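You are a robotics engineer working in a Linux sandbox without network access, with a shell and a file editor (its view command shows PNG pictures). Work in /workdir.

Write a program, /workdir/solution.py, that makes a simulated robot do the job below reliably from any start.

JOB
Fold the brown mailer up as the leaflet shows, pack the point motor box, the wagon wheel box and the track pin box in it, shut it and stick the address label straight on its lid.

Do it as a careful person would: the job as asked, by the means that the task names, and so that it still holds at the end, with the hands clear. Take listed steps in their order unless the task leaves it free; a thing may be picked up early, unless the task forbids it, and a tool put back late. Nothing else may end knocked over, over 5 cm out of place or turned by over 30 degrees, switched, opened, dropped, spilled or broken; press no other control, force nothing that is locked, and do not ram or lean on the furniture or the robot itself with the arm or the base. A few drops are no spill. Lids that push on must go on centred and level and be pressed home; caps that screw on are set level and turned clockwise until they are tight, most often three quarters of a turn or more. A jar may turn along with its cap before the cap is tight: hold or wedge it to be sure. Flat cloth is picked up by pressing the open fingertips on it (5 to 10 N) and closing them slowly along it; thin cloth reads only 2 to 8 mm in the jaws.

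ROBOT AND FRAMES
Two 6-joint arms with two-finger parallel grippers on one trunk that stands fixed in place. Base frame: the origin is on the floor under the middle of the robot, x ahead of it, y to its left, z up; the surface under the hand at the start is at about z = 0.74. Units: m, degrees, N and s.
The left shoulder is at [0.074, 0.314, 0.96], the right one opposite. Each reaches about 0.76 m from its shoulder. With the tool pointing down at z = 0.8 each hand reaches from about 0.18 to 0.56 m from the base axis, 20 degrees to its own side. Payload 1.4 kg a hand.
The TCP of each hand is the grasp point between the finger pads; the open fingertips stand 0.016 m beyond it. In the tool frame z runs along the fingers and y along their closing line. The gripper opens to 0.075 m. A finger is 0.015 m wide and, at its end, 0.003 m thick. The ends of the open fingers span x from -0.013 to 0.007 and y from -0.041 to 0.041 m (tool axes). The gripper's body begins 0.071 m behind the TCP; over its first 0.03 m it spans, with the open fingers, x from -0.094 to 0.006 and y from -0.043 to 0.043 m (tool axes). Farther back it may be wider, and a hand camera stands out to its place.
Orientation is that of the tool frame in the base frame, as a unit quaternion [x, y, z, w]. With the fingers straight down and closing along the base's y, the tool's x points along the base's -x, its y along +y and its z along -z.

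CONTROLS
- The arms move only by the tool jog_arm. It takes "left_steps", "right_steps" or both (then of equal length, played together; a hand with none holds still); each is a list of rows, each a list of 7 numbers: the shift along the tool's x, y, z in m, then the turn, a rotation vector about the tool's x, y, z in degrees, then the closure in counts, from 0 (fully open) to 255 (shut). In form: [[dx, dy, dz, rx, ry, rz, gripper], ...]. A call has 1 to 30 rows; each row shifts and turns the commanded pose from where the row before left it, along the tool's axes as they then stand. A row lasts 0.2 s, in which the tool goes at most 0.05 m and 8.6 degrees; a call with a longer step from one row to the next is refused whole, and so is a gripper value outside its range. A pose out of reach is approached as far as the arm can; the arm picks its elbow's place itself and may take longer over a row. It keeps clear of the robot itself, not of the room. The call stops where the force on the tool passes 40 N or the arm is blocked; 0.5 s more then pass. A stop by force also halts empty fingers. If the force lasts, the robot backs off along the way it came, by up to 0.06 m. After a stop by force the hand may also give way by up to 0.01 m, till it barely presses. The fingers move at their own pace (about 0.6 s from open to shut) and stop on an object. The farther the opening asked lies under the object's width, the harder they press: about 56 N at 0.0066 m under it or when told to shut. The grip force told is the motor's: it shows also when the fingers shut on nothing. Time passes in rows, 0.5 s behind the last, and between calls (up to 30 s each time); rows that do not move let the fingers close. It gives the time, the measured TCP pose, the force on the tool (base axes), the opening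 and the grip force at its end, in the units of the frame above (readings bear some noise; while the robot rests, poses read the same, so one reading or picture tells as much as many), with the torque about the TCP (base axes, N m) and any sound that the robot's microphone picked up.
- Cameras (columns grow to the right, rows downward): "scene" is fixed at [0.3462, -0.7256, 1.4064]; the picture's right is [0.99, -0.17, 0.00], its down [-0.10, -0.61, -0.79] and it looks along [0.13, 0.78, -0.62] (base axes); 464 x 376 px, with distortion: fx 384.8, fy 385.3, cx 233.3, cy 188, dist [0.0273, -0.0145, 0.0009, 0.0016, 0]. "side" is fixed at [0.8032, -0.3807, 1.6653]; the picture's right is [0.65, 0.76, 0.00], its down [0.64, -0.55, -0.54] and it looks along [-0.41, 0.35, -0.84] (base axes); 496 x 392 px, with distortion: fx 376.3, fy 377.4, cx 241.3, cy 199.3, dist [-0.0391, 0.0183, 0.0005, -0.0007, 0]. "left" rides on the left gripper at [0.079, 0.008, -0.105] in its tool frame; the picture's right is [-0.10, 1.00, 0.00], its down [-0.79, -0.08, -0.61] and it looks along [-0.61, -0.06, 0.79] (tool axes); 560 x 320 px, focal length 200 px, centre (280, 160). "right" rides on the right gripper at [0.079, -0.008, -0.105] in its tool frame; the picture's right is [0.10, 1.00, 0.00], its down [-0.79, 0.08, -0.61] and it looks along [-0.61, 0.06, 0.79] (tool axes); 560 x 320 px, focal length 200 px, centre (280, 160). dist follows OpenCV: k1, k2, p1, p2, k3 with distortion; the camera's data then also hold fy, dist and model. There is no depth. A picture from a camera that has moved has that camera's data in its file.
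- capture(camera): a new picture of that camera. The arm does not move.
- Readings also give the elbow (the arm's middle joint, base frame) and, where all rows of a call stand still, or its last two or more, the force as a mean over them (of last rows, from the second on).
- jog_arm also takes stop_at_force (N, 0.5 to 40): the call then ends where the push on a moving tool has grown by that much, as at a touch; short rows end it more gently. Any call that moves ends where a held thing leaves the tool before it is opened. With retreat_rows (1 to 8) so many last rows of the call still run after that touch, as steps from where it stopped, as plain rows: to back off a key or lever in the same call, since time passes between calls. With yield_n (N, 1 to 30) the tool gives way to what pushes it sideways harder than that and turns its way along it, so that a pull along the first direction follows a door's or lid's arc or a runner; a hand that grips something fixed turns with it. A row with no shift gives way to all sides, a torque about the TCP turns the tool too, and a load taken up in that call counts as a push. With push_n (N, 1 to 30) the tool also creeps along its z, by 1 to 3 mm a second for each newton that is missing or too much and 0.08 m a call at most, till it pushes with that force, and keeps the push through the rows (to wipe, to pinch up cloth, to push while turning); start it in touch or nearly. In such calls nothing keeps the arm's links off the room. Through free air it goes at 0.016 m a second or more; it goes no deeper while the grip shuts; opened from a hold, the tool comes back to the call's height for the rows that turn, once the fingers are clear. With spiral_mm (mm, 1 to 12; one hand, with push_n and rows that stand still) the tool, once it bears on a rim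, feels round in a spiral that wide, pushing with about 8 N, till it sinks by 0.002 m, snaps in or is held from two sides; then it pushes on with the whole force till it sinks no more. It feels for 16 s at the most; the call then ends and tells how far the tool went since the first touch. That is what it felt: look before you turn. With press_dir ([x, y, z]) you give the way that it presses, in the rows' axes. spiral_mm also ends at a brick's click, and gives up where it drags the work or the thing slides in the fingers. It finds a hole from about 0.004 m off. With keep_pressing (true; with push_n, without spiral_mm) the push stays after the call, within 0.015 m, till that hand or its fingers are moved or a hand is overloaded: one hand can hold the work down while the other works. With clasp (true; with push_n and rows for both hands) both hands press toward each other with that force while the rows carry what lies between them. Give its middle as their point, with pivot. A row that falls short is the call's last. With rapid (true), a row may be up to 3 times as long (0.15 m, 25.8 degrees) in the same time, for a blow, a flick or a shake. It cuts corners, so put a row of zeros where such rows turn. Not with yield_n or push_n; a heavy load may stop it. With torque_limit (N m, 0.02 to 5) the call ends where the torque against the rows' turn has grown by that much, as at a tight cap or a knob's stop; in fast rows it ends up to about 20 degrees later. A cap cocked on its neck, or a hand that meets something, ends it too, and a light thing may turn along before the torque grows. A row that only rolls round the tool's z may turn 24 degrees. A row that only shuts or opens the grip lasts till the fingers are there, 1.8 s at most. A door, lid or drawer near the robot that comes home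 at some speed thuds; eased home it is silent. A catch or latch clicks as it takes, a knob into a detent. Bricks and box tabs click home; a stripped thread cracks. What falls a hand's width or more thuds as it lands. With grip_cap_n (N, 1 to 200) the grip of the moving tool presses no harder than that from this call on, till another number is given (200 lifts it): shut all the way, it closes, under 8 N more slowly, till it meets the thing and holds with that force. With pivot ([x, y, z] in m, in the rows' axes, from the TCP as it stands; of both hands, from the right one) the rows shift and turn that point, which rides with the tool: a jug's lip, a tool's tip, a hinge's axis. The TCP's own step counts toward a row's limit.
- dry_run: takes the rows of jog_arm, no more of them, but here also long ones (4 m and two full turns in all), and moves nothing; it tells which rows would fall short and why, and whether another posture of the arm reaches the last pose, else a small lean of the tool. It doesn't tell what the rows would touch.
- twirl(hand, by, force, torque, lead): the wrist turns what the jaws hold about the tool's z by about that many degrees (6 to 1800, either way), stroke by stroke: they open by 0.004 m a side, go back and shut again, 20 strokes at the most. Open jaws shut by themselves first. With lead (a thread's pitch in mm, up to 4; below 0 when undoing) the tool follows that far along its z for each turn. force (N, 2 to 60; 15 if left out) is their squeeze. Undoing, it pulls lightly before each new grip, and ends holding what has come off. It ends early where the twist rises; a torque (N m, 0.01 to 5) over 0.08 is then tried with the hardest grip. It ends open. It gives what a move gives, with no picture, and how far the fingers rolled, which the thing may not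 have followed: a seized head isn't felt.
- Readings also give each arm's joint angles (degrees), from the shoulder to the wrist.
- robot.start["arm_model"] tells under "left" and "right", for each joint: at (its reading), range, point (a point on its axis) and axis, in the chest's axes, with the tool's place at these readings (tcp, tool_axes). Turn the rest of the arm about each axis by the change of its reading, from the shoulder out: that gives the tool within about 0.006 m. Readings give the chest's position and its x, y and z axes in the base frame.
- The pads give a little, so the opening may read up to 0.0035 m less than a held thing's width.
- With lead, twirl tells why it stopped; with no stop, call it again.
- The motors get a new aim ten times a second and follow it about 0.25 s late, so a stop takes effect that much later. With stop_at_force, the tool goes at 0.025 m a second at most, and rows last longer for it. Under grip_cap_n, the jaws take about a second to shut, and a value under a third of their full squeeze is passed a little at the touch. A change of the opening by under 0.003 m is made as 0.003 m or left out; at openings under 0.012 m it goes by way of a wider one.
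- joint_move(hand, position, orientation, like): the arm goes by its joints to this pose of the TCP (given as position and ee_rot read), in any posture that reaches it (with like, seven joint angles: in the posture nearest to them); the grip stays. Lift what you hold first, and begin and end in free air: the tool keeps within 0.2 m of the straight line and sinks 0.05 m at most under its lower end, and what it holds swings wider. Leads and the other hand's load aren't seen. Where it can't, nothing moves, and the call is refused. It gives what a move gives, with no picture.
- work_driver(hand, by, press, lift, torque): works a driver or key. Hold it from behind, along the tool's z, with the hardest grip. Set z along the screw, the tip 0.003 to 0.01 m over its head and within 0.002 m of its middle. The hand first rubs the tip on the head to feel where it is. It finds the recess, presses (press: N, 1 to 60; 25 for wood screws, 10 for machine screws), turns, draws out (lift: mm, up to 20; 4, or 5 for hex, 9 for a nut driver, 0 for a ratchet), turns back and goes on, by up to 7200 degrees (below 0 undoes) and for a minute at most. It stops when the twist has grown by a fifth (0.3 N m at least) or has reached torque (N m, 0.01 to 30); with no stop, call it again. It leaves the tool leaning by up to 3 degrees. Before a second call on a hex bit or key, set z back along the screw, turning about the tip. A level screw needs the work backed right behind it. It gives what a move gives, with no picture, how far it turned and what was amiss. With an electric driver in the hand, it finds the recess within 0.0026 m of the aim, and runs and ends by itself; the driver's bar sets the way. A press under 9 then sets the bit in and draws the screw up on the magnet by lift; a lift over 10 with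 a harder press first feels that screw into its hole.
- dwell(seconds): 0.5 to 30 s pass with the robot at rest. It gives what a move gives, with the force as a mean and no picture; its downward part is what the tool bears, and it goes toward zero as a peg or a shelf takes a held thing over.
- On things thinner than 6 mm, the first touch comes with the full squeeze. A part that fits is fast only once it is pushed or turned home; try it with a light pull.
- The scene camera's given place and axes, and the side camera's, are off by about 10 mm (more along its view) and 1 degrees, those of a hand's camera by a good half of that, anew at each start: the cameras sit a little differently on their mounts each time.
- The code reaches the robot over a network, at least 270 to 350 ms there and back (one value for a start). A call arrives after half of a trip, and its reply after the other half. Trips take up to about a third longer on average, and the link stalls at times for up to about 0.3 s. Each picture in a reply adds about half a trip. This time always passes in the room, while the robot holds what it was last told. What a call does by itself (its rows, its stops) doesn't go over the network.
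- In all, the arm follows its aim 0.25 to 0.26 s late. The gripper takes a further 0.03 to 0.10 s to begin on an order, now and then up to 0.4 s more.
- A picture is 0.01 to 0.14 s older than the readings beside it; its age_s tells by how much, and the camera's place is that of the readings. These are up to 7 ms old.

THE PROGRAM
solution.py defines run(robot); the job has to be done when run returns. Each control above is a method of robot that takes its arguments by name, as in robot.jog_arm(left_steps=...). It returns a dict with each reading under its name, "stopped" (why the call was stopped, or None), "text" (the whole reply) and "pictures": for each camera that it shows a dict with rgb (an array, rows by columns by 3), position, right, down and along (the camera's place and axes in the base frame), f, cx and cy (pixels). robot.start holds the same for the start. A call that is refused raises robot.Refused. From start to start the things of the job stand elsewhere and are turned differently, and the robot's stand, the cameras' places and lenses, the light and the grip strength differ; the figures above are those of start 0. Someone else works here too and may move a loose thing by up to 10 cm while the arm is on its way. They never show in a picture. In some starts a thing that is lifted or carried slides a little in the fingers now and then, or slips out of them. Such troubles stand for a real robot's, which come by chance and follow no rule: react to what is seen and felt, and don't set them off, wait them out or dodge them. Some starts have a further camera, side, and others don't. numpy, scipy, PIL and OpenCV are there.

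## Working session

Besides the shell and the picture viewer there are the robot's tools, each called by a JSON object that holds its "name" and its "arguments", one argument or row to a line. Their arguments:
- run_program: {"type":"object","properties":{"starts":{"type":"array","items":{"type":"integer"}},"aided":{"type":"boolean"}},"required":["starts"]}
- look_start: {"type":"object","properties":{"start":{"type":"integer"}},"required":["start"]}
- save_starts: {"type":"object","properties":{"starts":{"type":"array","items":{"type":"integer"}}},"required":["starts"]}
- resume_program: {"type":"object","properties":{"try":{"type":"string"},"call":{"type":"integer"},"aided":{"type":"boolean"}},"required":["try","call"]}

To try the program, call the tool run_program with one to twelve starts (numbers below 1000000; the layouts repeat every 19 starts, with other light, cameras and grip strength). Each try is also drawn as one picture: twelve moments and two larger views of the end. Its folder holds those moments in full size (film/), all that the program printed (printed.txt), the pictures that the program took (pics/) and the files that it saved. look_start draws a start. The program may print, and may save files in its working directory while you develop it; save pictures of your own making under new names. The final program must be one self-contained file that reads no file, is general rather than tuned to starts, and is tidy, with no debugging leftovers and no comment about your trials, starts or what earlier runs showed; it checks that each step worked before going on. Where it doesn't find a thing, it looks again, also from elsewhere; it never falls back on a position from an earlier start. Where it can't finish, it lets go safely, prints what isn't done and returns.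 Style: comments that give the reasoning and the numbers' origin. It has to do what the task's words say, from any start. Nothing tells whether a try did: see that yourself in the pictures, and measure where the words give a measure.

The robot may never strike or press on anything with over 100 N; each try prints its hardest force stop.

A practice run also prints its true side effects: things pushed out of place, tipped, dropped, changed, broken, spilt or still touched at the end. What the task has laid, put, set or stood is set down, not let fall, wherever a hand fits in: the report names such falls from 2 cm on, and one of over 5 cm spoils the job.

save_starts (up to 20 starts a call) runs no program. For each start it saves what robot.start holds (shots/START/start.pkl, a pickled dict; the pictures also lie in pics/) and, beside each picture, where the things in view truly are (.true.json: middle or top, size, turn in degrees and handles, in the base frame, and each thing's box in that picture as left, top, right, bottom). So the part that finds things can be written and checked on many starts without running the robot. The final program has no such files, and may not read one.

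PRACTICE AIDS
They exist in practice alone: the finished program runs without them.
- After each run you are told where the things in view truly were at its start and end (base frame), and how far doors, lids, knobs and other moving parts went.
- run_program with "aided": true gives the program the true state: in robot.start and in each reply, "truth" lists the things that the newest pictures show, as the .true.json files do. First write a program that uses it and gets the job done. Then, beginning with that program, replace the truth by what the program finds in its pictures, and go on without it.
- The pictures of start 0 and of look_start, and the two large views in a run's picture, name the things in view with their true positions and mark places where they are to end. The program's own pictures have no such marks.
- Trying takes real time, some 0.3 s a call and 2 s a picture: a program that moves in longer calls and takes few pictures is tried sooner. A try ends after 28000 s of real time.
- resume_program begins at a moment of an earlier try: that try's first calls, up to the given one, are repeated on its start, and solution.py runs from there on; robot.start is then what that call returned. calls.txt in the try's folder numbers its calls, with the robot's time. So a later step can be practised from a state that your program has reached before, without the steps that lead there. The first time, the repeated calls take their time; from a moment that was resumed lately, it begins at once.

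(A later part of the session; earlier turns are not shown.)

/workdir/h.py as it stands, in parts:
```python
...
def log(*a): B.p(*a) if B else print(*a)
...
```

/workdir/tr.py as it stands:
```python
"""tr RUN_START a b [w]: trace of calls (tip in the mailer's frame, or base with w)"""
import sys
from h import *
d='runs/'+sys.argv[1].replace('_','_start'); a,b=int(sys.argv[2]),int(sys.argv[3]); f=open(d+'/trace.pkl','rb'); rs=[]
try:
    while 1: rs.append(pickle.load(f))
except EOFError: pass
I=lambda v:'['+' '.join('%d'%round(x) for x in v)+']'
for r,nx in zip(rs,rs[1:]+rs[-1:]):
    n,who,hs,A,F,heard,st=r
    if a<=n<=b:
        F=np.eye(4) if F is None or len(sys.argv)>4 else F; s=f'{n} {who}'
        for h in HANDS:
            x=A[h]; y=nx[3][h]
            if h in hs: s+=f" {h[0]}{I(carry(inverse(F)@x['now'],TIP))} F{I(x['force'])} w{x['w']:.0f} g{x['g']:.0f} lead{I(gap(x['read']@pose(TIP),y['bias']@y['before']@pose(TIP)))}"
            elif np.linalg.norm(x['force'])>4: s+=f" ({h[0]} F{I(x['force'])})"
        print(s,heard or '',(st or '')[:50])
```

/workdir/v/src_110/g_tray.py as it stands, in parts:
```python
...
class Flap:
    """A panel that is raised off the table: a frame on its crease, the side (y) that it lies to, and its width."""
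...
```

```bash
cd /workdir && cat src/g_tray.py
```

```text
# ---------------------------------------------------------------- folding the tray

FINGERS_ON_CARD = tuple("fingers " + name for name in PANELS)


def shift_mailer(job, choose, move):
    """Bring the mailer to the place that `choose` picks, by the given way of moving it."""
    def check():
        job.see()
        return np.linalg.norm(gap(job.frame, choose()) * (1, 1, 1, 1, 1, 3)) < 9

    if choose() is not job.frame:
        job.insist("moving the mailer", lambda: move(job, choose()), check)


def slide(job, goal):
    """Move the blank by fingertips pressed on its side walls, which still lie flat.

    A fingertip grips card only a little better than card grips the table. So one hand drives and
    presses hard; the other is only a light pivot, for as long as the blank has to turn.
    """
    spots = {hand: (0, 128 * k, 0) for hand, k in SIDE.items()}
    pivot, driver = sorted(HANDS, key=lambda h: np.linalg.norm(carry(goal, spots[h]) - carry(job.frame, spots[h])))
    rig, arm = job.rig, job.arms[driver]

    def turned():
        return about(carry(job.frame, spots[pivot]), UP, gap(job.frame, goal)[5]) @ job.frame

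    def press(hand, force, frames):
        k = SIDE[hand]
        keys = [tool((x, k * 128, 0), (forward, -12 * k), -facing * k)
                for x, forward, facing in product((0, 20, -20, 40), (12, 0, -10, 25), (0, 40, 80, 110))]
        mailers = [Mailer(frame, job.angles) for frame in frames]
        key = job.feasible(hand, [(T, [(raised(m.frame @ T, 16), m) for m in mailers]) for T in keys], 0)
        job.approach(hand, lambda: raised(job.frame @ key, 16 + job.tilt(key[0, 3])), 0)
        job.press(hand, raised(job.frame @ key, CARD + 1), force)

    def drive(target):
        """The soft wrist trails by up to 30 mm and digs in or eases off as it does: hence short, watched steps."""
        for _ in range(10):
            tip = carry(arm.now(), TIP)
            on_card = carry(inverse(job.frame), tip)
            way = carry(target(), on_card) - tip
            if np.linalg.norm(way) < 4 or not covers(driver + " outer", on_card[None, :2], 3)[0]:
                return
            share = min(1, 28 / np.linalg.norm(way))
            step = share * way + np.clip((arm.force[2] - 14) / 3, -2.5, 5) * UP
            stopped = rig.go(driver, pose(step) @ arm.true(arm.aim_q), speed=50, slack=20, may_stop=True)
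            job.mailer = Mailer(between(job.frame, target(), 0.7 * share), job.angles)
            job.see()
            if stopped:
                return

    turning = abs(gap(job.frame, goal)[5]) > 1.5
    if turning:
        press(pivot, 5, [job.frame])
    # The command leads the hand; toward the robot's stand the fingertip's creep on the card counts as well.
    way = unit(carry(goal, spots[driver]) - carry(job.frame, spots[driver]))
    press(driver, 14, [job.frame, turned(), goal, pose(30 * way + (min(50 * way[0], 0), 0, 0)) @ goal])
    if turning:
        drive(turned)
        job.lift(pivot)
    drive(lambda: goal)
    job.lift(driver)


class Flap:
    """A panel that is raised off the table: a frame on its crease, the side (y) that it lies to, and its width."""

    def __init__(self, job, name, hand, x, y, yaw, side, width):
        self.job, self.name, self.hand, self.side, self.width = job, name, hand, side, width
        self.on_mailer = level(x, y, yaw, 0)

    @property
    def crease(self):
        return self.job.frame @ self.on_mailer

    def key(self, out, z, lean, pitch, on):
        """The hand across the crease, leaning outward, with its point `on` so far out and up."""
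        return self.crease @ fork((0, self.side * out, z), -self.side * lean, pitch, 0, on)


def nip(job, flap):
    """Give a flat flap its first few degrees.

    No finger gets under card that lies on the table. So one fingertip stands hard on the crease,
    the other is squeezed against the cut edge, and the hand rocks about the first.
    """
    rig, hand, k, r, top = job.rig, flap.hand, flap.side, flap.width, 31.0
    arm, opening = job.arms[hand], min(r + 3, OPEN)
    outer, inner = TIP + (0, k * opening / 2, 0), TIP - (0, k * (opening / 2 + 1.5), 0)
    pitch = job.feasible(hand, [(p, [(flap.key(r, 2, a, p, outer), job.mailer) for a in (6, -top)]) for p in (0, 7, 14)],
                         int(opening), FINGERS_ON_CARD, spare=25)
    edge = np.array([np.interp(pitch, (0, 3), (0, 5)), 0, 0])       # pitched, the tip stands on its corner

    job.approach(hand, lambda: flap.key(r + 6, 12, 6, pitch, outer), opening)
    rig.touch(hand, flap.key(r + 6, 0, 6, pitch, outer + edge), outer + edge)
    rig.go(hand, flap.key(r + 6, 0.5, 6, pitch, outer + edge), flap.key(r - 1.5, 0.5, 6, pitch, outer + edge), speed=20, on=outer)
    stance = flap.key(r - 1, 0, np.degrees(CARD / opening), pitch, outer + edge)
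    rig.go(hand, arm.pressing(stance, -8 * UP, TIP), arm.pressing(stance, -24 * UP, 0.8 * inner + 0.2 * outer), speed=25)
    for less in (6, 9, 12, 15):     # beyond about 8 N the inner tip would slip
        rig.grasp(hand, opening - less, may_stop=True)
        if arm.squeeze > 4.5:
            break

    def rocked(angle):
        T = about(carry(stance, inner), flap.crease[:3, 0], k * angle) @ stance
        return arm.pressing(T, -np.interp(angle, (0, 14), (24, 14)) * UP, inner)

    rig.go(hand, *map(rocked, np.linspace(0, top, 4)[1:]), speed=25, on=inner, slack=25, may_stop=True)
    rig.go(hand, rocked(0.4 * top), speed=25, on=inner, slack=25, may_stop=True)
    rig.grasp(hand, min(opening + 4, OPEN))
    here, away = arm.now(), k * flap.crease[:3, 1]
    rig.go(hand, here, pose(4 * away + 6 * UP) @ here, pose(6 * away + 25 * UP) @ here, speed=40, slack=25)
    job.see(hand, {flap.name: (-1, 20)}, least=2, doubt=1.2)


def fold_key(flap, angle, top, opening, lean, pitches):
    """The hand whose outer pad carries the flap at this angle, on the way from where it rests to `top`."""
    r = flap.width
    depth = np.clip((r * sind(flap.job.angles[flap.name]) - 1) / cosd(lean), 6, 14)
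    # At first the flap's edge rests on the pad; once the flap is steeper than the finger, the tip bears on its face.
    steep = angle > 90 - lean
    out = r - np.interp(angle, (90 - lean, 110 - lean), (depth, max(depth, 13))) if steep else r
    return flap.key(out * cosd(angle) + CARD / 2 * sind(angle), out * sind(angle) + CARD / 2 * (1 - cosd(angle)),
                    np.interp(angle, (90 - lean, max(top, 100)), (lean, 0)), np.interp(angle, (15, 85), pitches),
                    TIP + (0, flap.side * opening / 2, 0 if steep else -depth))


def fold(job, flap, top, spots, opening, force, pitches=(0, 0)):
    """Get a finger under a flap that stands off the table, and bend it over to `top`; the other hand holds the blank down."""
    rig, hand, k, arm = job.rig, flap.hand, flap.side, job.arms[flap.hand]
    pad, rest = TIP + (0, k * opening / 2, 0), job.angles[flap.name]
    angles = np.linspace(max(rest, np.degrees(5.8 / flap.width)), top, 2 + int((top - rest) / 14))

    def outside(lean, out, up):
        return pose(k * out * flap.crease[:3, 1] + up * UP) @ fold_key(flap, angles[0], top, opening, lean, pitches)

    def pushed(angle, force):
        """Low down, 1.5 N more keep the pad against the edge, which it lifts by friction."""
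        push = (0, -k * (force * sind(angle) + 1.5 * cosd(angle) * (angle < 60)), force * cosd(angle))
        return arm.pressing(key(angle), flap.crease[:3, :3] @ push, pad)

    def key(angle):
        return fold_key(flap, angle, top, opening, lean, pitches)

    pitches = job.feasible(hand, [(p, [(fold_key(flap, top, top, opening, 28, p), job.mailer.folded({flap.name: top}))])
                                  for p in np.add.outer((0, 8, 16), pitches)], opening, FINGERS_ON_CARD)
    lean = job.feasible(hand, [(a, [(outside(a, 14, 0), job.mailer)]) for a in (28, 24, 20, 15)], opening, FINGERS_ON_CARD)
    job.hold(other_hand(hand), spots, 23, [key(a) for a in angles[::-3]], [{flap.name: a} for a in angles[::-3]])
    job.approach(hand, lambda: outside(lean, 14, 12), opening)
    rig.skim(hand, outside(lean, 10, 0))
    rig.go(hand, outside(lean, -1.5, 0), speed=50, on=pad)
    rig.go(hand, *(pushed(a, force * min(1, 0.5 + (a - rest) / 60)) for a in angles[1:]), speed=60, on=pad)
    if top > 130:       # now a degree is a mm, so the blank's slip and the wrist's give are taken out
        job.expect({flap.name: top - 8})
        job.see(other_hand(hand))
        for _ in range(3):
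            rig.go(hand, pose(carry(key(top), pad) - carry(arm.now(), pad)) @ arm.true(arm.aim_q), speed=30, on=pad)
    rig.go(hand, *(pushed(a, 0) for a in np.linspace(top, kept(top) - 15, 5)), speed=80, on=pad)
    job.expect({flap.name: kept(top)})
    rig.go(hand, pose(5 * k * flap.crease[:3, 1] + 40 * UP) @ arm.true(arm.aim_q), slack=20)
    job.lift(other_hand(hand))


def kept(peak):
    """The angle that this card keeps after a crease has been bent to `peak`; the rest springs back."""
    return 0.6 * (peak - 12)


def stand_up(job, flap, wanted, least, others=(), **how):
    """Nip and overbend a flat flap until it stands by itself at about the wanted angle."""
    name, tops = flap.name, [10 + wanted / 0.6]

    def act():
        if job.angles[name] < 4:
            nip(job, flap)
        if job.angles[name] > wanted - 25:     # it has fallen short; it must not go too far either
            tops.append(min(tops[-1] + min((wanted - job.angles[name]) / 0.6, 7), 172))
        if job.angles[name] >= 4:
            fold(job, flap, tops[-1], **how)

    def check():
        job.see(flap.hand, {name: (0, 106), **dict.fromkeys(others, (-50, 6))}, least=3 if others else 2, doubt=2.5)
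        return job.angles[name] >= least

    job.insist(f"folding the {name} panel", act, check, 6)


def ear_flap(job, hand):
    return Flap(job, hand + " back ear", hand, 87, SIDE[hand] * EAR_Y, 0, SIDE[hand], 52.1)


def ear_key(job, back, pitch, at=(95, 36)):
    """The right hand on the upright right back ear, by which the back wall is turned."""
    ear = unfold({"back": back, "right back ear": 90})["right back ear"]
    return job.frame @ fork(carry(ear, (at[0], -EAR_Y - at[1], CARD / 2)), 0, pitch, 0, (3, 0, 7))


def stroke(job, peak, at=(95, 36), pitches=range(55, 20, -3)):
    """Pinch the ear and pitch the hand with it: the grip is rigid, so the wall turns and the floor stays down.

    The wall gets as near to `peak` as the hand's pitch allows. Returns the poses by the wall's angle, and that angle.
    """
    rig, start = job.rig, job.angles["back"]

    def pitch(angle, choices):
        options = [(p, [(withdrawn(ear_key(job, angle, p, at), d), job.mailer.folded({"back": angle})) for d in (0, 10)]) for p in choices]
        return job.feasible("right", options, 10, ("fingers right back ear", "fingers back", "fingers right outer"), 5, 0)

    last = pitch(peak, pitches)
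    first = pitch(start, np.arange(max(last - peak + start, -24), last + 4, 3))
    peak = min(peak, start + last - first)

    def key(angle):
        return ear_key(job, angle, first + angle - start, at)

    job.approach("right", lambda: withdrawn(key(start), 35), 22, ranges={"back": (start - 6, start + 6)} if start else {})
    start = job.angles["back"]
    rig.go("right", key(start))
    rig.settle("right")
    rig.pinch("right", 0.8, 4.5)
    job.busy.add("right")
    rig.go("right", *(raised(key(a), -1) for a in np.linspace(start, peak, 8)[1:]), speed=50)
    job.expect({"back": peak})
    return key, peak


def raise_back(job):
    """Bend the back wall until it rests at over 33 degrees: less, and the lid's weight would tip the blank."""
    peaks = [0]

    def act():
        if job.angles["back"] > 20 and job.frame[0, 3] < 325:      # the raised lid now clears the leaflet
            shift_mailer(job, lambda: job.station((345, 0, 0), (10, 50, 7)), slide)
        if job.tipped:
            job.hold("left", [(-30, 125), (-30, 60), (0, 140)], 10, [ear_key(job, a, a - 40) for a in (30, 60, 90)], [{}, {"back": 97}])
        else:
            job.park("left")    # the lid's wing swings up through where that hand has been holding
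        key, peak = stroke(job, 97)
        peaks.append(peak)
        rest = 24 + 0.48 * (peak - 59)      # less than card keeps, for the lid hangs on it
        job.rig.go("right", *(raised(key(a), -1) for a in np.linspace(peak, rest, 5)[1:]), speed=50)
        job.expect({"back": rest})
        job.release("right", 16, 35)
        job.lift(*job.busy)

    def check():
        job.see("right", {"back": (0, 48)}, least=2, doubt=1)
        return job.angles["back"] > (33 if peaks[-1] > 94 else 38)

    job.insist("raising the back wall", act, check, 6)


def raise_front(job):
    """First up, with the floor held down close to the crease; then over, with the holding hand out of the wall's way."""
    hand = "left" if job.frame[1, 3] > -5 else "right"
    k, how, ears = SIDE[hand], {"opening": 30, "force": 4, "pitches": (10, 40)}, [h + " front ear" for h in HANDS]
    stand_up(job, Flap(job, "front", hand, -HALF_X, 35 * k, -90 * k, -k, 72.6), 55, 35,
             spots=[(x, -k * y) for y in (35, 50) for x in (-15, -5, 5)], **how)
    stand_up(job, Flap(job, "front", hand, -HALF_X, -20 * k, -90 * k, -k, 72.6), 88.5, 86.5, ears,
             spots=[(x, -k * y) for y in (110, 130) for x in (25, 10, 40)], **how)
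    # Both ears have dragged over the table and lean out alike; one that is badly seen passes for straight.
    job.expect(dict.fromkeys(ears, min(job.angles[name] for name in ears)))


def front_ear_key(job, hand, angle, out=37.0):
    """From above on a front ear, with the camera toward its crease, so that the last joint turns it."""
    k = SIDE[hand]
    ear = job.mailer.folded({hand + " front ear": angle}).panel(hand + " front ear")
    return ear @ astride((-HALF_X - 47, k * (EAR_Y + out), CARD / 2), (1, 0, 0), (0, -k, 0))


def turn_front_ear(job, hand):
    rig, name, k = job.rig, hand + " front ear", SIDE[hand]

    def key(angle):
        return front_ear_key(job, hand, angle)

    def act():
        # The wrist does not turn as far back as the ear stands, so the closing jaws first gather the ear in.
        options = [(a, [(key(a), job.mailer)]) for a in max(job.angles[name], 0) + np.arange(0, 45, 4)]
        first, top = 4 + job.feasible(hand, options, 12, FINGERS_ON_CARD), 162

        def over():
            return pose(carry(front_ear_key(job, hand, job.angles[name], 34), TIP) - carry(key(first), TIP)) @ key(first)

        if other_hand(hand) not in job.busy:
            job.hold(other_hand(hand), [(0, -k * 130), (-15, -k * 150)], 16, [key(a) for a in (first, 60, 110, 140, top)],
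                     [{}, {"back": 90}])
        job.lift(*job.busy & {hand})    # not before, for with an ear in the blank would tip
        span = (-50 if job.angles[name] < 30 else job.angles[name] - 20, job.angles[name] + 20)
        job.approach(hand, lambda: withdrawn(over(), 45), 50, ranges={name: span}, doubt=4)
        rig.go(hand, over(), (key(first), 12), speed=50)
        rig.pinch(hand, 0.8, 4.5)
        rig.go(hand, *map(key, np.linspace(first, top, 13)[1:]))
        rig.wait(1)
        rig.go(hand, *map(key, np.linspace(top, 90, 7)[1:]))
        job.expect({name: 90})
        job.release(hand)

    def check():
        job.see(hand, {"front": (76, 100), name: (-50, 110)}, least=2)
        return job.angles[name] > 82

    job.insist(f"turning the {name} in", act, check)


def take_front(job, hand, goal, y=24, pitches=(0, 15, 30, -15)):
    """Pinch the upright front wall, in a way that reaches to the goal as well; returns the hand's pose on the mailer."""
    k, ends = SIDE[hand], (job.mailer, Mailer(goal, job.angles))
    keys = [unfold(job.angles)["front"] @ astride((-HALF_X - 48, y * k, CARD / 2), (cosd(p), -k * sind(p), 0), (0, k, 0)) for p in pitches]
    key = job.feasible(hand, [(T, [(withdrawn(m.frame @ T, d), m) for m in ends for d in (0, 45)]) for T in keys], 48, FINGERS_ON_CARD)
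    if not job.busy:
        job.see()
    if job.tipped or job.busy == {hand}:
        job.hold(other_hand(hand), [(20, -k * 140)], 10, [job.frame @ key])
    job.lift(*job.busy & {hand})
    job.approach(hand, lambda: withdrawn(job.frame @ key, 45), 48)     # wide, for the wall may lean by 20 degrees
    job.rig.go(hand, job.frame @ key)
    job.rig.pinch(hand, 0.8, 4.5)
    job.lift(*job.busy)
    job.busy.add(hand)
    return key


def drag(job, goal):
    """Move the mailer by its front wall."""
    hand = HANDS[int(job.frame[1, 3] + goal[1, 3] < -60)]
    key = take_front(job, hand, goal)
    carry_along(job, hand, lambda: job.frame @ key, goal)
    job.release(hand, 36)


def carry_along(job, hand, key, goal):
    """Take the mailer by a wall to the goal, 3 mm off the table: dragged under the arm's weight, the wall would bend."""
    keys, start = [], job.frame
    for t in (0, 0.25, 0.5, 0.75, 1):
        job.mailer = Mailer(between(start, goal, t), job.angles)
        keys.append(raised(key(), 3))
    job.rig.go(hand, *keys, speed=70)
    job.rig.settle(hand, 1.5)
    job.rig.go(hand, key(), speed=25)


def fold_ends(job):
    """Front and back walls up and the four ears in."""
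    nips = [(ear_flap(job, hand).key(58, 0, 28, 0, TIP + (0, k * 27, 0)), 55) for hand, k in SIDE.items()]
    nips = [(inverse(job.frame) @ T, w) for T, w in nips]
    shift_mailer(job, lambda: job.station((345, 0, 0), (18, 40, 7), hands=nips), slide)
    for hand, k in SIDE.items():
        stand_up(job, ear_flap(job, hand), 90, 82, spots=[(90, -k * 45), (40, -k * 50), (30, -k * 125)], opening=50, force=2)
    B_MARK(job, "ears")
    raise_back(job)
    shift_mailer(job, lambda: job.station((430, 0, 0), (12, 45, 7), [{"back": 33}], front=138), slide)
    job.expect({"back": job.angles["back"] - 4})    # the jolts of sliding let the lid sink
    B_MARK(job, "back")
    raise_front(job)
    B_MARK(job, "front")
    shift_mailer(job, lambda: side_station(job, "left", -10), drag)
    for hand in HANDS:
        turn_front_ear(job, hand)
    B_MARK(job, "twisted")
```

```bash
cd /workdir && python3 tr.py 111_136 308 346 | cut -c1-150; echo; python3 tr.py 111_136 402 446 | cut -c1-150; echo; grep -h -A3 'CHECK back' runs/111_start137/log.txt; N=$(grep 'CHECK back' runs/111_start137/log.txt | cut -d' ' -f3); python3 tr.py 111_137 $N $((N+20)) | cut -c1-150
```

```text
308 travel:133 travel:129 r[-254 -548 207] F[0 0 0] w0 g38 lead[4 5 3 0 0 0]  
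309 travel:133 approach:168 l[-99 33 17] F[1 0 0] w75 g0 lead[1 2 -1 0 0 0]  
311 approach:175 nip:98 l[-98 33 16] F[0 0 0] w75 g0 lead[0 2 0 0 0 0]  
312 settle:386 approach:176 l[-100 36 14] F[2 0 0] w75 g0 lead[2 0 1 0 -1 0]  
313 settle:386 approach:176 l[-97 34 16] F[2 -2 -2] w75 g0 lead[1 2 1 0 0 0]  
314 settle:386 approach:176 l[-98 36 16] F[0 1 -1] w75 g0 lead[2 1 1 0 0 0]  
315 touch:356 nip:99 l[-98 34 4] F[-1 3 6] w75 g0 lead[1 0 -1 0 0 0]  
316 nip:100 stand_up:179 l[-89 28 8] F[-1 2 0] w75 g0 lead[0 0 0 0 0 0]  
317 nip:102 stand_up:179 l[-94 30 1] F[0 0 17] w75 g0 lead[-15 9 -8 2 3 0]  
318 grasp:389 nip:104 l[-94 30 0] F[0 0 20] w70 g4 lead[-14 9 -8 2 3 0]  
319 grasp:389 nip:104 l[-94 30 0] F[-1 0 19] w67 g6 lead[-14 9 -8 2 3 0]  
320 nip:112 stand_up:179 l[-87 30 20] F[-2 2 6] w65 g0 lead[10 -1 -7 -1 -2 -1]  
321 nip:113 stand_up:179 l[-93 29 10] F[0 -1 12] w65 g0 lead[-2 4 -4 1 0 0]  
322 grasp:389 nip:114 l[-94 29 12] F[0 0 2] w75 g0 lead[0 3 -7 1 0 0]  
323 nip:116 stand_up:179 l[-99 26 37] F[0 0 0] w75 g0 lead[1 1 2 0 0 0]  
328 travel:133 approach:168 l[-97 34 16] F[-1 -1 0] w75 g0 lead[-1 1 0 0 0 0]  
330 approach:175 nip:98 l[-98 34 16] F[0 0 1] w75 g0 lead[0 1 0 0 0 0]  
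331 settle:386 approach:176 l[-98 36 15] F[1 -1 0] w75 g0 lead[1 0 1 0 0 0]  
332 settle:386 approach:176 l[-98 34 15] F[-1 1 -1] w75 g0 lead[1 0 2 0 0 0]  
333 settle:386 approach:176 l[-97 34 17] F[0 -1 -1] w75 g0 lead[0 1 1 0 0 0]  
334 touch:356 nip:99 l[-100 32 5] F[0 0 1] w75 g0 lead[1 0 -1 0 0 0]  
335 bear:350 touch:357 l[-100 32 5] F[-2 1 6] w75 g0 lead[2 1 -2 0 0 0]  
336 nip:100 stand_up:179 l[-92 30 5] F[-1 2 1] w75 g0 lead[5 -1 1 0 -1 0]  
337 nip:102 stand_up:179 l[-93 29 0] F[1 0 19] w75 g0 lead[-14 11 -10 2 3 0]  
338 grasp:389 nip:104 l[-94 29 0] F[-1 0 19] w70 g6 lead[-14 11 -10 2 3 0]  
339 nip:112 stand_up:179 l[-87 30 20] F[-4 1 6] w69 g0 lead[10 -1 -8 -1 -2 -1]  
340 nip:113 stand_up:179 l[-92 30 9] F[1 0 12] w69 g0 lead[-2 3 -5 1 0 0]  
341 grasp:389 nip:114 l[-93 30 12] F[-1 0 2] w75 g0 lead[-1 3 -8 1 0 0]  
342 nip:116 stand_up:179 l[-97 28 35] F[0 -1 -1] w75 g0 lead[0 1 2 0 0 0]  

403 travel:133 approach:168 l[-99 35 17] F[0 0 0] w74 g0 lead[1 0 -1 0 0 0]  
405 approach:175 nip:98 l[-100 34 16] F[0 0 1] w74 g0 lead[2 1 0 0 0 0]  
406 settle:386 approach:176 l[-98 35 15] F[-2 0 0] w74 g0 lead[3 1 0 0 -1 0]  
407 touch:356 nip:99 l[-99 33 4] F[-2 1 7] w74 g0 lead[2 0 -2 0 0 0]  
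408 nip:100 stand_up:179 l[-92 31 6] F[0 2 1] w74 g0 lead[5 -2 1 0 -1 0]  
409 nip:102 stand_up:179 l[-94 29 0] F[0 0 22] w74 g0 lead[-13 10 -10 2 3 0]  
410 grasp:389 nip:104 l[-94 30 0] F[0 0 21] w71 g8 lead[-13 9 -10 1 3 0]  
411 nip:112 stand_up:179 l[-87 30 21] F[-2 0 8] w69 g0 lead[11 -1 -9 -1 -2 -1]  
412 nip:113 stand_up:179 l[-92 29 10] F[2 -1 13] w69 g0 lead[-1 4 -6 1 0 0]  
413 grasp:389 nip:114 l[-93 28 12] F[-1 0 1] w75 g0 lead[1 4 -8 1 0 0]  
414 nip:116 stand_up:179 l[-96 27 36] F[0 -1 -1] w75 g0 lead[0 0 3 0 0 0]  
418 travel:133 travel:129 l[-151 367 208] F[0 0 0] w75 g0 lead[1 0 2 0 0 0]  
419 travel:133 approach:168 r[-3 -52 13] F[-2 -1 0] w0 g38 lead[-2 2 3 0 0 0]  
421 approach:175 hold:231 r[-5 -52 12] F[1 0 0] w0 g38 lead[0 2 4 0 0 0]  
422 settle:386 approach:176 r[-5 -50 15] F[1 0 -1] w0 g38 lead[0 2 5 0 0 0]  
423 touch:356 press:241 r[-14 -59 1] F[1 -1 15] w0 g39 lead[-5 -7 -12 -2 1 0]  
424 bear:350 touch:357 r[-14 -59 0] F[0 -4 18] w0 g38 lead[-5 -7 -14 -2 1 0]  
425 bear:350 touch:357 r[-14 -59 0] F[-1 -4 21] w0 g38 lead[-5 -7 -15 -2 0 0]  
426 travel:133 approach:168 l[-128 37 14] F[0 1 0] w30 g0 lead[1 -3 6 0 0 0] (r F[0 -3 19])  
428 approach:175 fold:153 l[-126 34 16] F[-2 1 -1] w30 g0 lead[-1 0 5 0 0 0] (r F[0 -3 20])  
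429 settle:386 approach:176 l[-128 34 19] F[0 2 0] w30 g0 lead[2 0 6 0 0 0] (r F[1 -3 21])  
430 settle:386 approach:176 l[-127 34 21] F[0 0 0] w30 g0 lead[2 0 5 0 0 0] (r F[0 -4 20])  
431 settle:386 approach:176 l[-126 33 21] F[-1 0 -1] w30 g0 lead[2 0 4 0 0 0] (r F[0 -4 20])  
432 skim:370 fold:154 l[-122 33 15] F[0 1 1] w30 g0 lead[2 1 3 0 0 0] (r F[0 -3 21])  
433 touch:356 skim:371 l[-125 35 9] F[0 1 1] w30 g0 lead[1 0 1 0 0 0] (r F[0 -4 21])  
434 bear:350 touch:357 l[-125 35 9] F[0 1 0] w30 g0 lead[1 0 1 0 0 0] (r F[0 -4 21])  
435 bear:350 touch:357 l[-125 35 8] F[-2 2 5] w30 g0 lead[1 1 0 0 0 0] (r F[1 -3 20])  
436 skim:372 fold:154 l[-120 32 11] F[0 0 0] w30 g0 lead[4 1 2 0 -1 0] (r F[0 -4 21])  
437 settle:386 skim:373 l[-121 32 11] F[0 1 1] w30 g0 lead[3 2 1 0 0 0] (r F[0 -3 21])  
438 settle:386 skim:373 l[-122 35 9] F[-1 0 -1] w30 g0 lead[3 1 2 0 0 0] (r F[0 -4 21])  
439 settle:386 skim:373 l[-121 34 10] F[0 0 0] w30 g0 lead[2 1 1 0 0 0] (r F[0 -4 20])  
440 fold:155 stand_up:183 l[-111 34 9] F[-4 1 4] w30 g1 lead[3 1 1 0 0 0] (r F[0 -3 21])  
441 fold:156 stand_up:183 l[-17 35 64] F[0 0 0] w30 g0 lead[0 1 0 0 0 0] (r F[-1 -3 19])  
442 fold:162 stand_up:183 l[-94 31 50] F[-1 0 0] w30 g0 lead[1 2 0 0 0 0] (r F[1 -4 20])  
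443 fold:164 stand_up:183 l[-99 32 87] F[0 0 0] w30 g0 lead[2 1 3 0 0 0] (r F[1 -4 20])  
444 lift:246 fold:165 r[-8 -51 30] F[0 0 0] w0 g38 lead[-12 -14 -41 -4 2 0]  

CHECK back 336 477s cpu25 [437.  -1.] 0
[354] nip 4v 0.89/719  e[-1. -0. -0.]  front=10/10
[376] check 2v 0.93/377  e[-1. -1.  0.]  front=48/48
   touch right 5.8 [ 2. -2. 21.]
337 travel:133 travel:129 r[-165 -472 209] F[1 0 0] w0 g44 lead[1 3 1 0 0 0]  
338 travel:133 approach:168 l[-98 34 18] F[0 0 0] w75 g0 lead[0 1 -2 0 0 0]  
340 approach:175 nip:98 l[-98 34 16] F[-1 -2 0] w75 g0 lead[0 0 0 0 0 0]  
341 touch:356 nip:99 l[-99 32 3] F[0 1 0] w75 g0 lead[-1 0 -1 0 0 0]  
342 bear:350 touch:357 l[-99 32 3] F[1 1 3] w75 g0 lead[0 0 -3 0 0 0]  
343 bear:350 touch:357 l[-99 32 2] F[1 -1 6] w75 g0 lead[0 -1 -3 0 0 0]  
344 nip:100 stand_up:179 l[-90 28 6] F[-1 1 0] w75 g0 lead[0 0 -1 0 0 0]  
345 nip:102 stand_up:179 l[-93 29 0] F[2 -1 19] w75 g0 lead[-14 6 -11 1 3 0]  
346 grasp:389 nip:104 l[-93 30 0] F[-1 -1 19] w70 g9 lead[-14 6 -10 1 3 0]  
347 nip:112 stand_up:179 l[-86 29 21] F[-2 1 9] w70 g6 lead[7 -4 -10 -1 -2 -1]  
348 nip:113 stand_up:179 l[-92 29 10] F[1 -3 12] w69 g4 lead[-3 1 -7 0 1 0]  
349 grasp:389 nip:114 l[-94 29 10] F[0 -2 13] w74 g0 lead[-2 0 -7 0 0 0]  
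350 nip:116 stand_up:179 l[-98 28 32] F[0 0 0] w74 g0 lead[0 0 2 0 0 0]  
355 travel:133 travel:129 l[-116 373 210] F[1 0 -1] w74 g0 lead[-2 -2 0 0 0 0]  
356 travel:133 approach:168 r[1 -33 15] F[-1 -1 1] w0 g44 lead[4 -2 1 0 0 0]  
```

```bash
cd /workdir && for d in runs/09[48]_start* runs/10[89]_start* runs/11[01]_start*; do awk -v d=${d#runs/} '/CHECK back/{on=1; s=$6" "$7" "$8; next} /CHECK front/{on=0} on&&/ nip /{split($NF,a,"="); s=s" n"a[2]} on&&/ check .*front=/{for(i=1;i<=NF;i++) if($i~/^front=/){split($i,a,"="); if (a[2]+0>3) s=s" c"a[2]}} END{print d,s}' $d/log.txt; done | awk '{n=0; for(i=1;i<=NF;i++) if($i~/^n/) n++; if(n!=1) print; else {k++; for(i=1;i<=NF;i++) if($i~/^n/){split($i,a,"/"); printf "%s ", a[2] > "/dev/stderr"}}} END{print "\nsingle",k}'
```

```text
098_start89 [447. -0.] 0 n39/34 n39/34 c48/47 c86/87 c89/90
098_start93 
108_start96 [433. 20.] 0 n4/4 n14/14 c45/45 c85/86 c91/91
109_start96 [433. 19.] 0 n4/3 c4/3 n10/8 c47/48 c85/86 c90/90
110_start115 [432. 20.] 0 n6/4 n10/9 c43/44 c85/86 c90/91
110_start120 [440. -13.] 0 n2/0 n1/0 n5/4 c47/47 c85/86 c89/91
111_start136 [453. 2.] 0 n0/0 n-0/0 n1/0 n2/2 n3/2 n6/5 c5/7

single 654 5 8 7 12 10 10 6 5 4 4 5 11 10 8 35 12 10 10 9 6 9 10 11 10 6 8 10 4 12 9 12 8 5 12 10 8 10 11 4 6 12 5 10 8 11 10 8 11 6 12 8 8 8 12 4 11 6 4 10 10 9 10 9 10 
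```

```bash
cd /workdir && cat > b1.txt <<'EOF'
H.SPY.add('nip'); H.SPLIT['nip']=1
hand='left'; k=1
nip(job,Flap(job,"front",hand,-HALF_X,35*k,-90*k,-k,72.6))
EOF
./mk 111_136:back "$(cat b1.txt)"
```

```text
111_136 ['CHECK back 307 467s cp']
```

{"name": "resume_program", "arguments": {
  "try": "111_start136",
  "call": 307,
  "aided": true
}}

```text
start 136: the program ran to its end; ended at 456 s after 42 calls; force stops 0; side effects: none; picture: runs/112_start136/film.png
truly, at the start (base frame, m): brown mailer middle [0.43, -0.065, 0.741], turned -92.0 degrees; point motor box middle [0.617, 0.411, 0.754], turned 9.0 degrees; brown mailer inside top [0.434, -0.065, 0.743], turned -92.0 degrees; wagon wheel box middle [0.631, 0.33, 0.754], turned 9.0 degrees; track pin box middle [0.644, 0.249, 0.754], turned 9.0 degrees; address label middle [0.527, -0.446, 0.815], turned -95.0 degrees; brown mailer right inner wall middle [0.421, -0.274, 0.741], turned to 0.0 degrees (shut 90.0, open 0.0); brown mailer right wall top middle [0.423, -0.235, 0.741], turned to 0.0 degrees (shut 90.0, open 0.0); brown mailer right front ear middle [0.333, -0.177, 0.741], turned to -0.0 degrees (shut 90.0, open 0.0); label feeder middle [0.569, -0.45, 0.777], turned -95.0 degrees; brown mailer right outer wall middle [0.424, -0.195, 0.741], turned to -0.0 degrees (shut 90.0, open 0.0); brown mailer right back ear middle [0.517, -0.184, 0.741], turned to 0.0 degrees (shut 90.0, open 0.0); brown mailer front wall middle [0.337, -0.062, 0.741], turned to 0.0 degrees (shut 90.0, open 0.0); order board middle [0.63, 0.332, 0.743], turned 9.0 degrees
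truly, at the end (base frame, m): brown mailer middle [0.455, 0.001, 0.741], turned -90.0 degrees; point motor box middle [0.617, 0.411, 0.754], turned 9.0 degrees; brown mailer inside top [0.459, 0.001, 0.743], turned -90.0 degrees; wagon wheel box middle [0.631, 0.33, 0.754], turned 9.0 degrees; track pin box middle [0.644, 0.249, 0.754], turned 9.0 degrees; address label middle [0.527, -0.446, 0.815], turned -95.0 degrees; brown mailer front wall middle [0.362, 0.002, 0.742], turned to 0.0 degrees (shut 90.0, open 0.0); brown mailer left front ear middle [0.364, 0.117, 0.742], turned to 0.5 degrees (shut 90.0, open 0.0); brown mailer right front ear middle [0.362, -0.114, 0.742], turned to 0.7 degrees (shut 90.0, open 0.0); brown mailer left outer wall middle [0.455, 0.131, 0.742], turned to 0.2 degrees (shut 90.0, open 0.0); brown mailer left back ear middle [0.526, 0.089, 0.782], turned to 93.1 degrees (shut 90.0, open 0.0); brown mailer left wall top middle [0.456, 0.171, 0.742], turned to 0.6 degrees (shut 90.0, open 0.0); brown mailer back wall middle [0.541, 0.0, 0.763], turned to 35.2 degrees (shut 90.0, open 0.0); brown mailer right outer wall middle [0.454, -0.129, 0.741], turned to -0.0 degrees (shut 90.0, open 0.0); brown mailer right back ear middle [0.525, -0.09, 0.782], turned to 89.5 degrees (shut 90.0, open 0.0); brown mailer left inner wall middle [0.456, 0.21, 0.742], turned to 0.1 degrees (shut 90.0, open 0.0)
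truly, parts that move: brown mailer right inner wall turns from 90 (shut) to 0 (open) degrees: 0 at the start, 0 to 0.1 on the way, 0 at the end; brown mailer right wall top turns from 90 (shut) to 0 (open) degrees: 0 at the start, 0 to 1.1 on the way, 0.8 at the end; brown mailer right front ear turns from 90 (shut) to 0 (open) degrees: -0 at the start, -0 to 0.8 on the way, 0.7 at the end; brown mailer right outer wall turns from 90 (shut) to 0 (open) degrees: -0 at the start, -0 to 0.2 on the way, -0 at the end; brown mailer right back ear turns from 90 (shut) to 0 (open) degrees: 0 at the start, 0 to 162.9 on the way, 89.5 at the end; brown mailer front wall turns from 90 (shut) to 0 (open) degrees: 0 at the start, 0 to 9.4 on the way, 0 at the end; brown mailer left inner wall turns from 90 (shut) to 0 (open) degrees: 0 at the start, 0 to 0.1 on the way, 0.1 at the end; brown mailer left wall top turns from 90 (shut) to 0 (open) degrees: 0 at the start, 0 to 1.1 on the way, 0.6 at the end
```

```bash
cd /workdir && cut -c1-150 runs/112_start136/log.txt; cat pv.py | head -20
```

```text
     315 L99 l [-98.  33.   4.] [-1.  2.  4.] w75 g0 RBear=90 LBear=93 back=36 
      bear 0 6.0 [0.1 1.7 7. ] 760.2
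     320 L100 l [-96.  29.   7.] [ 1. -1. -1.] w75 g0  
     322 L100 l [-89.  27.   8.] [-1.  1.  0.] w75 g0  slid[2. 0. 0.]
     324 L102 l [-90.  28.   3.] [-0.  1.  5.] w75 g0  
     326 L102 l [-93.  27.   1.] [ 4. -0. 20.] w74 g0  
     328 L104 l [-95.  28.   1.] [ 2.  0. 19.] w70 g1  
     330 L104 l [-95.  28.   1.] [-1.  1. 17.] w67 g5  
     332 L112 l [-93.  29.   8.] [-2.  1.  8.] w67 g4 front=9 
     334 L112 l [-91.  29.  15.] [-3.  1.  5.] w65 g0 front=0 
     336 L112 l [-88.  29.  20.] [-3.  2.  4.] w65 g0  
     338 L113 l [-92.  29.  10.] [ 0. -1.  8.] w66 g0  
     340 L114 l [-95.  28.  12.] [-1.  0.  2.] w74 g0  
     342 L116 l [-95.  26.  12.] [ 2. -1. -0.] w74 g0  
     344 L116 l [-99.  26.  18.] [-0. -0. -1.] w75 g0  
     346 L116 l [-99.  25.  37.] [-0. -0. -0.] w75 g0  
[349] nip 2v 0.94/370  e[-1.  1. -0.]  front=0/0
"""pv RUN_DIR:n1c,n2c+... [cols] [zoom]: first picture of that camera at or after each call"""
import sys
from h import *
View.__setstate__=lambda v,d:v.__dict__.update(d)
ims=[]
for spec in sys.argv[1].split('+'):
    d,ns=spec.split(':'); vs=[r[2] for r in records('runs/'+d.replace('_','_start')) if r[0]=='view']
    for n in ns.split(','):
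        cam={'s':'scene','d':'side','l':'left','r':'right'}[n[-1]]; v=next((v for v in vs if v.n>=int(n[:-1]) and v.name==cam),None) or next((v for v in vs if v.n>=int(n[:-1])),vs[-1])
        if v.rgb.ndim<3: v.rgb=cv2.imdecode(v.rgb,1)
        im=bright(v,float(sys.argv[3]) if len(sys.argv)>3 else 1); im=im[::-1,::-1].copy() if v.hand else im; cv2.putText(im,f'{d} {v.n}',(5,15),0,.5,(0,0,255),1); ims.append(im)
sheet(ims,int(sys.argv[2]) if len(sys.argv)>2 else 3)
```

```bash
cd /workdir && cat > t98.py <<'EOF'
from h import *
import re
def trace(d):
    f=open(d+'/trace.pkl','rb'); rs=[]
    try:
        while 1: rs.append(pickle.load(f))
    except EOFError: return rs
R={}
for d in sorted(sum((glob.glob(f'runs/{r}_start*') for r in sys.argv[1:]),[])):
    L=open(d+'/log.txt').read(); rs=trace(d)
    for m in re.finditer(r'\[(\d+)\] nip .* (\w+)=(-?\d+)/(-?\d+)',L):
        n=int(m[1]); q=[r for r in rs if r[0]<n][-6:]
        if not q[-4][1].startswith('nip'): continue
        h=q[-4][2][0]; a,b,c=(q[i][3][h] for i in(-5,-4,-3))
        R.setdefault(m[2],[]).append((int(m[4]),a['force'][2],a['g'],a['w'],b['force'][2],b['g'],a['w']-b['w'],c['force'][2],h=='left',bool(q[-4][6])))
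for k,v in R.items():
    v=np.array(v,float); print(k,len(v),'cols: rest Fz0 g0 w0 Fz_top g_top dw Fz_back left stop')
    for lo,hi in((-1,3),(4,6),(7,9),(10,13),(14,50)):
        s=v[(v[:,0]>=lo)&(v[:,0]<=hi)]
        if len(s): print('  ',lo,hi,len(s),s.mean(0),'Ftop sd',s[:,4].std().round(1),'max',s[:,4].max())
EOF
python3 t98.py 098 108 109 110 111; sed -n 1,250p src/h_sides.py
```

```text
LBear 63 cols: rest Fz0 g0 w0 Fz_top g_top dw Fz_back left stop
   -1 3 4 [ 1.5 19.4  5.9 50.4  7.3  0.1  1.3 11.9  1.   0. ] Ftop sd 0.5 max 8.0
   7 9 34 [ 8.5 19.3  8.1 50.   8.1  3.6  0.8 12.6  1.   0. ] Ftop sd 1.1 max 10.6
   10 13 25 [11.  19.2  8.6 50.6  8.4  2.9  1.  12.6  1.   0. ] Ftop sd 1.0 max 10.4
RBear 64 cols: rest Fz0 g0 w0 Fz_top g_top dw Fz_back left stop
   -1 3 4 [ 0.  19.9  5.6 50.   7.5  0.1  1.5 12.5  0.   0. ] Ftop sd 2.1 max 9.8
   4 6 4 [ 5.2 18.8  7.2 50.4  7.4  0.1  1.6 13.1  0.   0. ] Ftop sd 0.5 max 8.0
   7 9 34 [ 8.4 19.2  8.2 50.2  8.2  3.2  0.9 12.4  0.   0. ] Ftop sd 1.4 max 12.3
   10 13 22 [11.1 19.   9.3 50.6  8.1  3.2  1.1 12.8  0.   0. ] Ftop sd 1.0 max 10.0
front 67 cols: rest Fz0 g0 w0 Fz_top g_top dw Fz_back left stop
   -1 3 8 [ 0.9 19.5  6.  69.2  5.6  0.1  1.6 11.4  0.8  0. ] Ftop sd 0.6 max 6.7
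   4 6 15 [ 4.9 19.8  7.4 70.4  7.4  0.1  1.9 12.4  0.7  0. ] Ftop sd 1.9 max 11.3
   7 9 16 [ 8.4 19.2  7.9 68.9  7.7  5.3  1.  12.4  0.6  0. ] Ftop sd 2.3 max 10.4
   10 13 27 [10.7 19.5  8.6 69.9  7.7  5.3  0.8 13.5  0.7  0. ] Ftop sd 1.3 max 9.9
   14 50 1 [14.  17.5  8.5 70.   8.1  4.9  0.4 13.1  1.   0. ] Ftop sd 0.0 max 8.1
back 3 cols: rest Fz0 g0 w0 Fz_top g_top dw Fz_back left stop
   14 50 3 [34.3 20.5  9.5 69.5  8.9  3.9  1.1 14.1  0.7  0. ] Ftop sd 1.6 max 11.0


# ---------------------------------------------------------------- the double side walls

def side_angles(hand, outer, roll):
    """A side wall with its outer leaf at `outer`, and its two upper creases bent by `roll` in all."""
    return {hand + " outer": outer, hand + " top": roll / 2, hand + " inner": roll / 2}


def on_leaf(hand, angles, x, r, z=0.0):
    """A point of a side wall's inner leaf, r from its crease and z over its underside, in the mailer's frame."""
    return carry(unfold(angles)[hand + " inner"], (x, SIDE[hand] * (HALF_Y + WALL + STRIP + r), z))


def scoop_key(hand, point, depth=0.0):
    """The hand, 30 mm open and leaning outward, with its outer pad so deep under a point of the mailer's frame."""
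    k = SIDE[hand]
    return fork(point, -32 * k, 0, 0, TIP + (0, 15 * k, -depth))


def lift_side(job, hand, x=-15):
    """Scoop the inner leaf up, pinch it and stand the whole wall up once, so that a finger will get behind it.

    The other hand heels the mailer over meanwhile, which lifts the leaf's edge some 35 mm off the table.
    """
    rig, k, holder = job.rig, SIDE[hand], job.arms[other_hand(hand)]
    edge, upright = on_leaf(hand, job.angles, x, INNER), holder.true(holder.aim_q)
    heel = np.interp(edge[2], (0, 35), (6.5, 0))

    def beside(out, up=0):
        return job.frame @ scoop_key(hand, (x, edge[1] + k * out, max(edge[2] - 10, 8) + up))

    def scooped(outer, roll, depth):
        return job.frame @ scoop_key(hand, on_leaf(hand, side_angles(hand, outer, roll), x, INNER), depth)

    def held(outer, roll, pitch=24):
        point = on_leaf(hand, side_angles(hand, outer, roll), x, INNER - 20, CARD / 2)
        return job.frame @ fork(point, -k * (90 - outer - roll), pitch)

    job.approach(hand, lambda: beside(12, 8), 30)
    rig.go(holder.name, about(carry(job.frame, (0, -k * HALF_Y, 0)), job.frame[:3, 0], k * heel) @ upright, speed=40, slack=15)
    rig.go(hand, beside(6), beside(-7), *([scooped(5, 16, 12)] if edge[2] < 30 else []), speed=50)
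    rig.go(holder.name, upright, speed=40, slack=15)
    rig.go(hand, scooped(8, 34, 14), held(10, 48, 0), speed=50)
    rig.pinch(hand, 0.8, 6)
    rig.go(hand, held(20, 42, 5), held(40, 30, 12), held(60, 24), held(75, 20), held(90, 16), speed=70, slack=30, may_stop=True)
    rig.go(hand, held(75, 18), held(60, 20), held(48, 22), speed=80)
    job.expect(side_angles(hand, 42, 21))
    job.release(hand, 25, 35)
    job.see(hand, {hand + " outer": (0, 60), hand + " top": (0, 30)}, least=2)


# The inner fingertip's way as it rolls a side wall in: the outer leaf's angle, the roll, the hand's
# lean outward, and how far from its crease the inner leaf is pushed.
ROLL = ((27, 14, 48, 30), (45, 20, 50, 26), (65, 22, 50, 26), (85, 25, 50, 30), (90, 30, 50, 45), (90, 35, 48, 58),
        (90, 55, 38, 62), (90, 75, 26, 64), (90, 95, 16, 65), (90, 115, 12, 66), (90, 135, 8, 66), (90, 150, 4, 66),
        (90, 165, 0, 64), (90, 173, 0, 61), (90, 180, 0, 59))


def roll_key(hand, outer, roll, lean, r):
    """Pose and opening; toward the end the outer finger backs the outer leaf, so that the jaws' forces cancel."""
    k = SIDE[hand]
    point = on_leaf(hand, side_angles(hand, outer, roll), -13, r, -1 if roll > 60 else -3)
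    opening = min(OPEN, (95.5 - k * point[1]) / cosd(lean)) if roll > 80 else np.interp(outer, (27, 65), (45, OPEN))
    return fork(point, -k * lean, 25, 0, TIP - (0, k * opening / 2, 0)), opening


def sprung_key(hand, outer):
    """For a wall that has sprung half open: the outer finger lies along the outer leaf, the inner one reaches over the other."""
    k = SIDE[hand]
    point = carry(unfold({hand + " outer": outer})[hand + " outer"], (-13, k * (HALF_Y + 64), -1))
    return fork(point, -k * (90 - outer), 25, 0, TIP + (0, 32 * k, 0)), 64


def roll_side(job, hand):
    rig, outer = job.rig, job.angles[hand + " outer"]

    def key(way, out=0):
        return job.frame @ pose((0, SIDE[hand] * out, 0)) @ way[0], way[1]

    # How a sprung wall's bend is shared between its creases is not known, so the fingertip keeps off the leaf's edge.
    sprung = job.angles[hand + " top"] > 38
    ways = [roll_key(hand, *step, min(r, 59) if sprung else r) for *step, r in ROLL]
    if sprung:
        ways[:9] = [sprung_key(hand, a) for a in np.linspace(outer - 8, 90, 5)]
        job.approach(hand, lambda: withdrawn(key(ways[0], 6)[0], 25), ways[0][1])
    else:
        job.approach(hand, lambda: key(ways[0], 25)[0], ways[0][1])
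    rig.go(hand, *map(key, ways[:-5]), speed=60)
    job.expect(side_angles(hand, 90, 115))
    rig.go(hand, *map(key, ways[-5:-3]), speed=50)
    rig.go(hand, *map(key, ways[-3:]), speed=20)
    rig.grasp(hand, 7, may_stop=True)
    job.expect(side_angles(hand, 90, 180))
    rig.grasp(hand, 16, may_stop=True)


def wall_key(job, hand, z=40, x=-13, pitch=25, on=TIP):
    """Astride a finished side wall."""
    return job.frame @ fork((x, SIDE[hand] * 89.9, z), 0, pitch, 0, on)


def grip_wall(job, hand):
    job.approach(hand, lambda: wall_key(job, hand, 95), 24)
    job.rig.go(hand, wall_key(job, hand))
    job.rig.settle(hand)
    job.rig.pinch(hand, 5, 13)
    job.busy.add(hand)


def leave_wall(job, hand):
    job.rig.grasp(hand, 20, may_stop=True)
    job.rig.go(hand, wall_key(job, hand, 100), slack=20)
    job.busy.discard(hand)


def move_tray(job, goal):
    grip_wall(job, "left")
    carry_along(job, "left", lambda: wall_key(job, "left"), goal)
    leave_wall(job, "left")


UPRIGHT = 88.6      # beyond 91.5 degrees the back wall's edge is in a side wall's way, and below 85 its ear's


def hold_back_up(job):
    """The right hand holds the back wall upright by its ear."""
    goal = side_station(job, "left", -10)
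    astray, flat = goal is not job.frame, on_leaf("left", job.angles, 0, 0)[2] < 12
    # With its ears in, the blank tips back unless the left hand holds it: by the flat side wall, or by the front wall.
    if astray or not flat:
        grip = take_front(job, "left", goal, 45, (40,))
        if astray:
            carry_along(job, "left", lambda: job.frame @ grip, goal)
    elif "left" not in job.busy:
        job.hold("left", [(0, 130), (-15, 150)], 10, [ear_key(job, job.angles["back"], 0), ear_key(job, 90, 49)], [{}, {"back": 90}])
    key, angle = stroke(job, UPRIGHT + 1.3, (110, 28), (49, 46, 52, 55, 43))
    (job.release if job.arms["left"].opening > 0.8 else job.lift)("left")
    for _ in range(3):
        job.see(ranges={"back": (70, 97)}, least=2, doubt=0.8)
        if abs(job.angles["back"] - UPRIGHT) < 1.2:
            break
        angle += np.clip(UPRIGHT - job.angles["back"], -8, 8)
        job.rig.go("right", raised(key(angle), -1), speed=30, slack=15)
    if abs(job.angles["back"] - UPRIGHT) > 3:
        raise Trouble("the back wall does not stand upright")


def seat_wall(job, hand, home):
    """Press a side wall down with the palm until `home` says that its tabs are in the floor; that takes 20 to 30 N.

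    Only a hard squeeze brings the inner leaf over its slots, and only a light one lets it slide down; so the two take turns.
    """
    rig, arm = job.rig, job.arms[hand]

    def key(z):
        return wall_key(job, hand, z, 22, 40, TIP + (3, 0, 16))

    rig.go(hand, key(16), speed=50)
    rig.settle(hand, 3)
    rig.grasp(hand, 0, grip_cap_n=8)
    rig.go(hand, key(4), speed=30)
    rig.bear(hand, 12)
    for force, squeeze in ((0, 35), (22, 12), (22, 5), (30, 45), (30, 12), (33, 4), (33, 0)):
        for _ in range(6):
            if not home() and np.linalg.norm(arm.force) < force:
                rig.go(hand, raised(arm.true(arm.aim_q), -1.2), speed=25, slack=15, may_stop=True)
        if squeeze and not home():
            rig.grasp(hand, 0, grip_cap_n=squeeze, may_stop=True)
    job.expect(side_angles(hand, 90, 180))
    rig.go(hand, (key(12), 12), (key(14), 24), may_stop=True, grip_cap_n=200)
    rig.go(hand, (key(25), 30), key(90), may_stop=True)


def fold_side(job, hand, steady):
    """Roll a side wall in over the ears; `steady` has the other hand take its hold."""
    rig, (outer, top, _) = job.rig, side_angles(hand, 0, 0)
    heard, presses, mishaps = rig.clicks, [], []

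    def home():
        return rig.clicks >= heard + 2      # each of the two tabs clicks

    def work():
        if job.angles[outer] < 28:
            lift_side(job, hand)
        if job.angles[outer] > 84:
            job.approach(hand, lambda: wall_key(job, hand, 95), 24)
        elif job.angles[outer] >= 28:
            if hand == "left" and presses == [False]:       # the back wall may lean in more than it seems to
                crease, holder = carry(job.frame, (HALF_X, 0, 0)), job.arms["right"]
                rig.go("right", about(crease, job.frame[:3, 1], 2) @ holder.true(holder.aim_q), speed=30, slack=15)
            roll_side(job, hand)
        if job.angles[outer] > 84:
            seat_wall(job, hand, home)
            presses.append(home())

    def act():
        if other_hand(hand) not in job.busy:
            steady()
        try:
            work()
        except Trouble as trouble:      # the other hand's hold is worth keeping
            mishaps.append(trouble)
            if len(mishaps) % 3 == 0:
                raise
            print(f"rolling the {hand} side wall in: {trouble}")
            job.let_go(hand)

    def check():
        """A wall whose tabs have missed their slots springs half open; one that stays through three presses counts as home."""
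        held, rolled = "right" in job.busy or hand == "right" or home(), job.angles[top] > 50
        if not held and job.angles["back"] > 50:
            job.expect({"back": 39})
        if rolled and not home():
            job.expect(side_angles(hand, 52, 112))
        job.see(hand, {**({} if held else {"back": (28, 94)}), **({outer: (36, 94)} if rolled else {outer: (0, 70), top: (0, 60)})}, least=2)
        if job.angles[outer] > 84:
            job.expect(side_angles(hand, 90, 180))
        return job.angles[outer] > 84 and (home() or len(presses) > 2)

    job.insist(f"rolling the {hand} side wall in", act, check, 7)


def side_station(job, hand, y):
    """Close to the robot, where a hand can lean outward, and with room beside the wall for it."""
    k = SIDE[hand]
    hands = [(scoop_key(hand, (-15, 256 * k, 8)), 30), (pose((0, 25 * k, 0)) @ roll_key(hand, *ROLL[0])[0], 45)]
    return job.station((365, y, 0), (14, 40, 5), [{"back": 90}], hands)


def fold_sides(job):
    def hold_left():
        grip_wall(job, "left")
        if "right" in job.busy:
            job.release("right")
        job.park("right")
        carry_along(job, "left", lambda: wall_key(job, "left"), side_station(job, "right", 10))

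    fold_side(job, "left", lambda: hold_back_up(job))
    B_MARK(job, "left")
    fold_side(job, "right", hold_left)
    if "left" in job.busy:
        leave_wall(job, "left")
    B_MARK(job, "tray")
```

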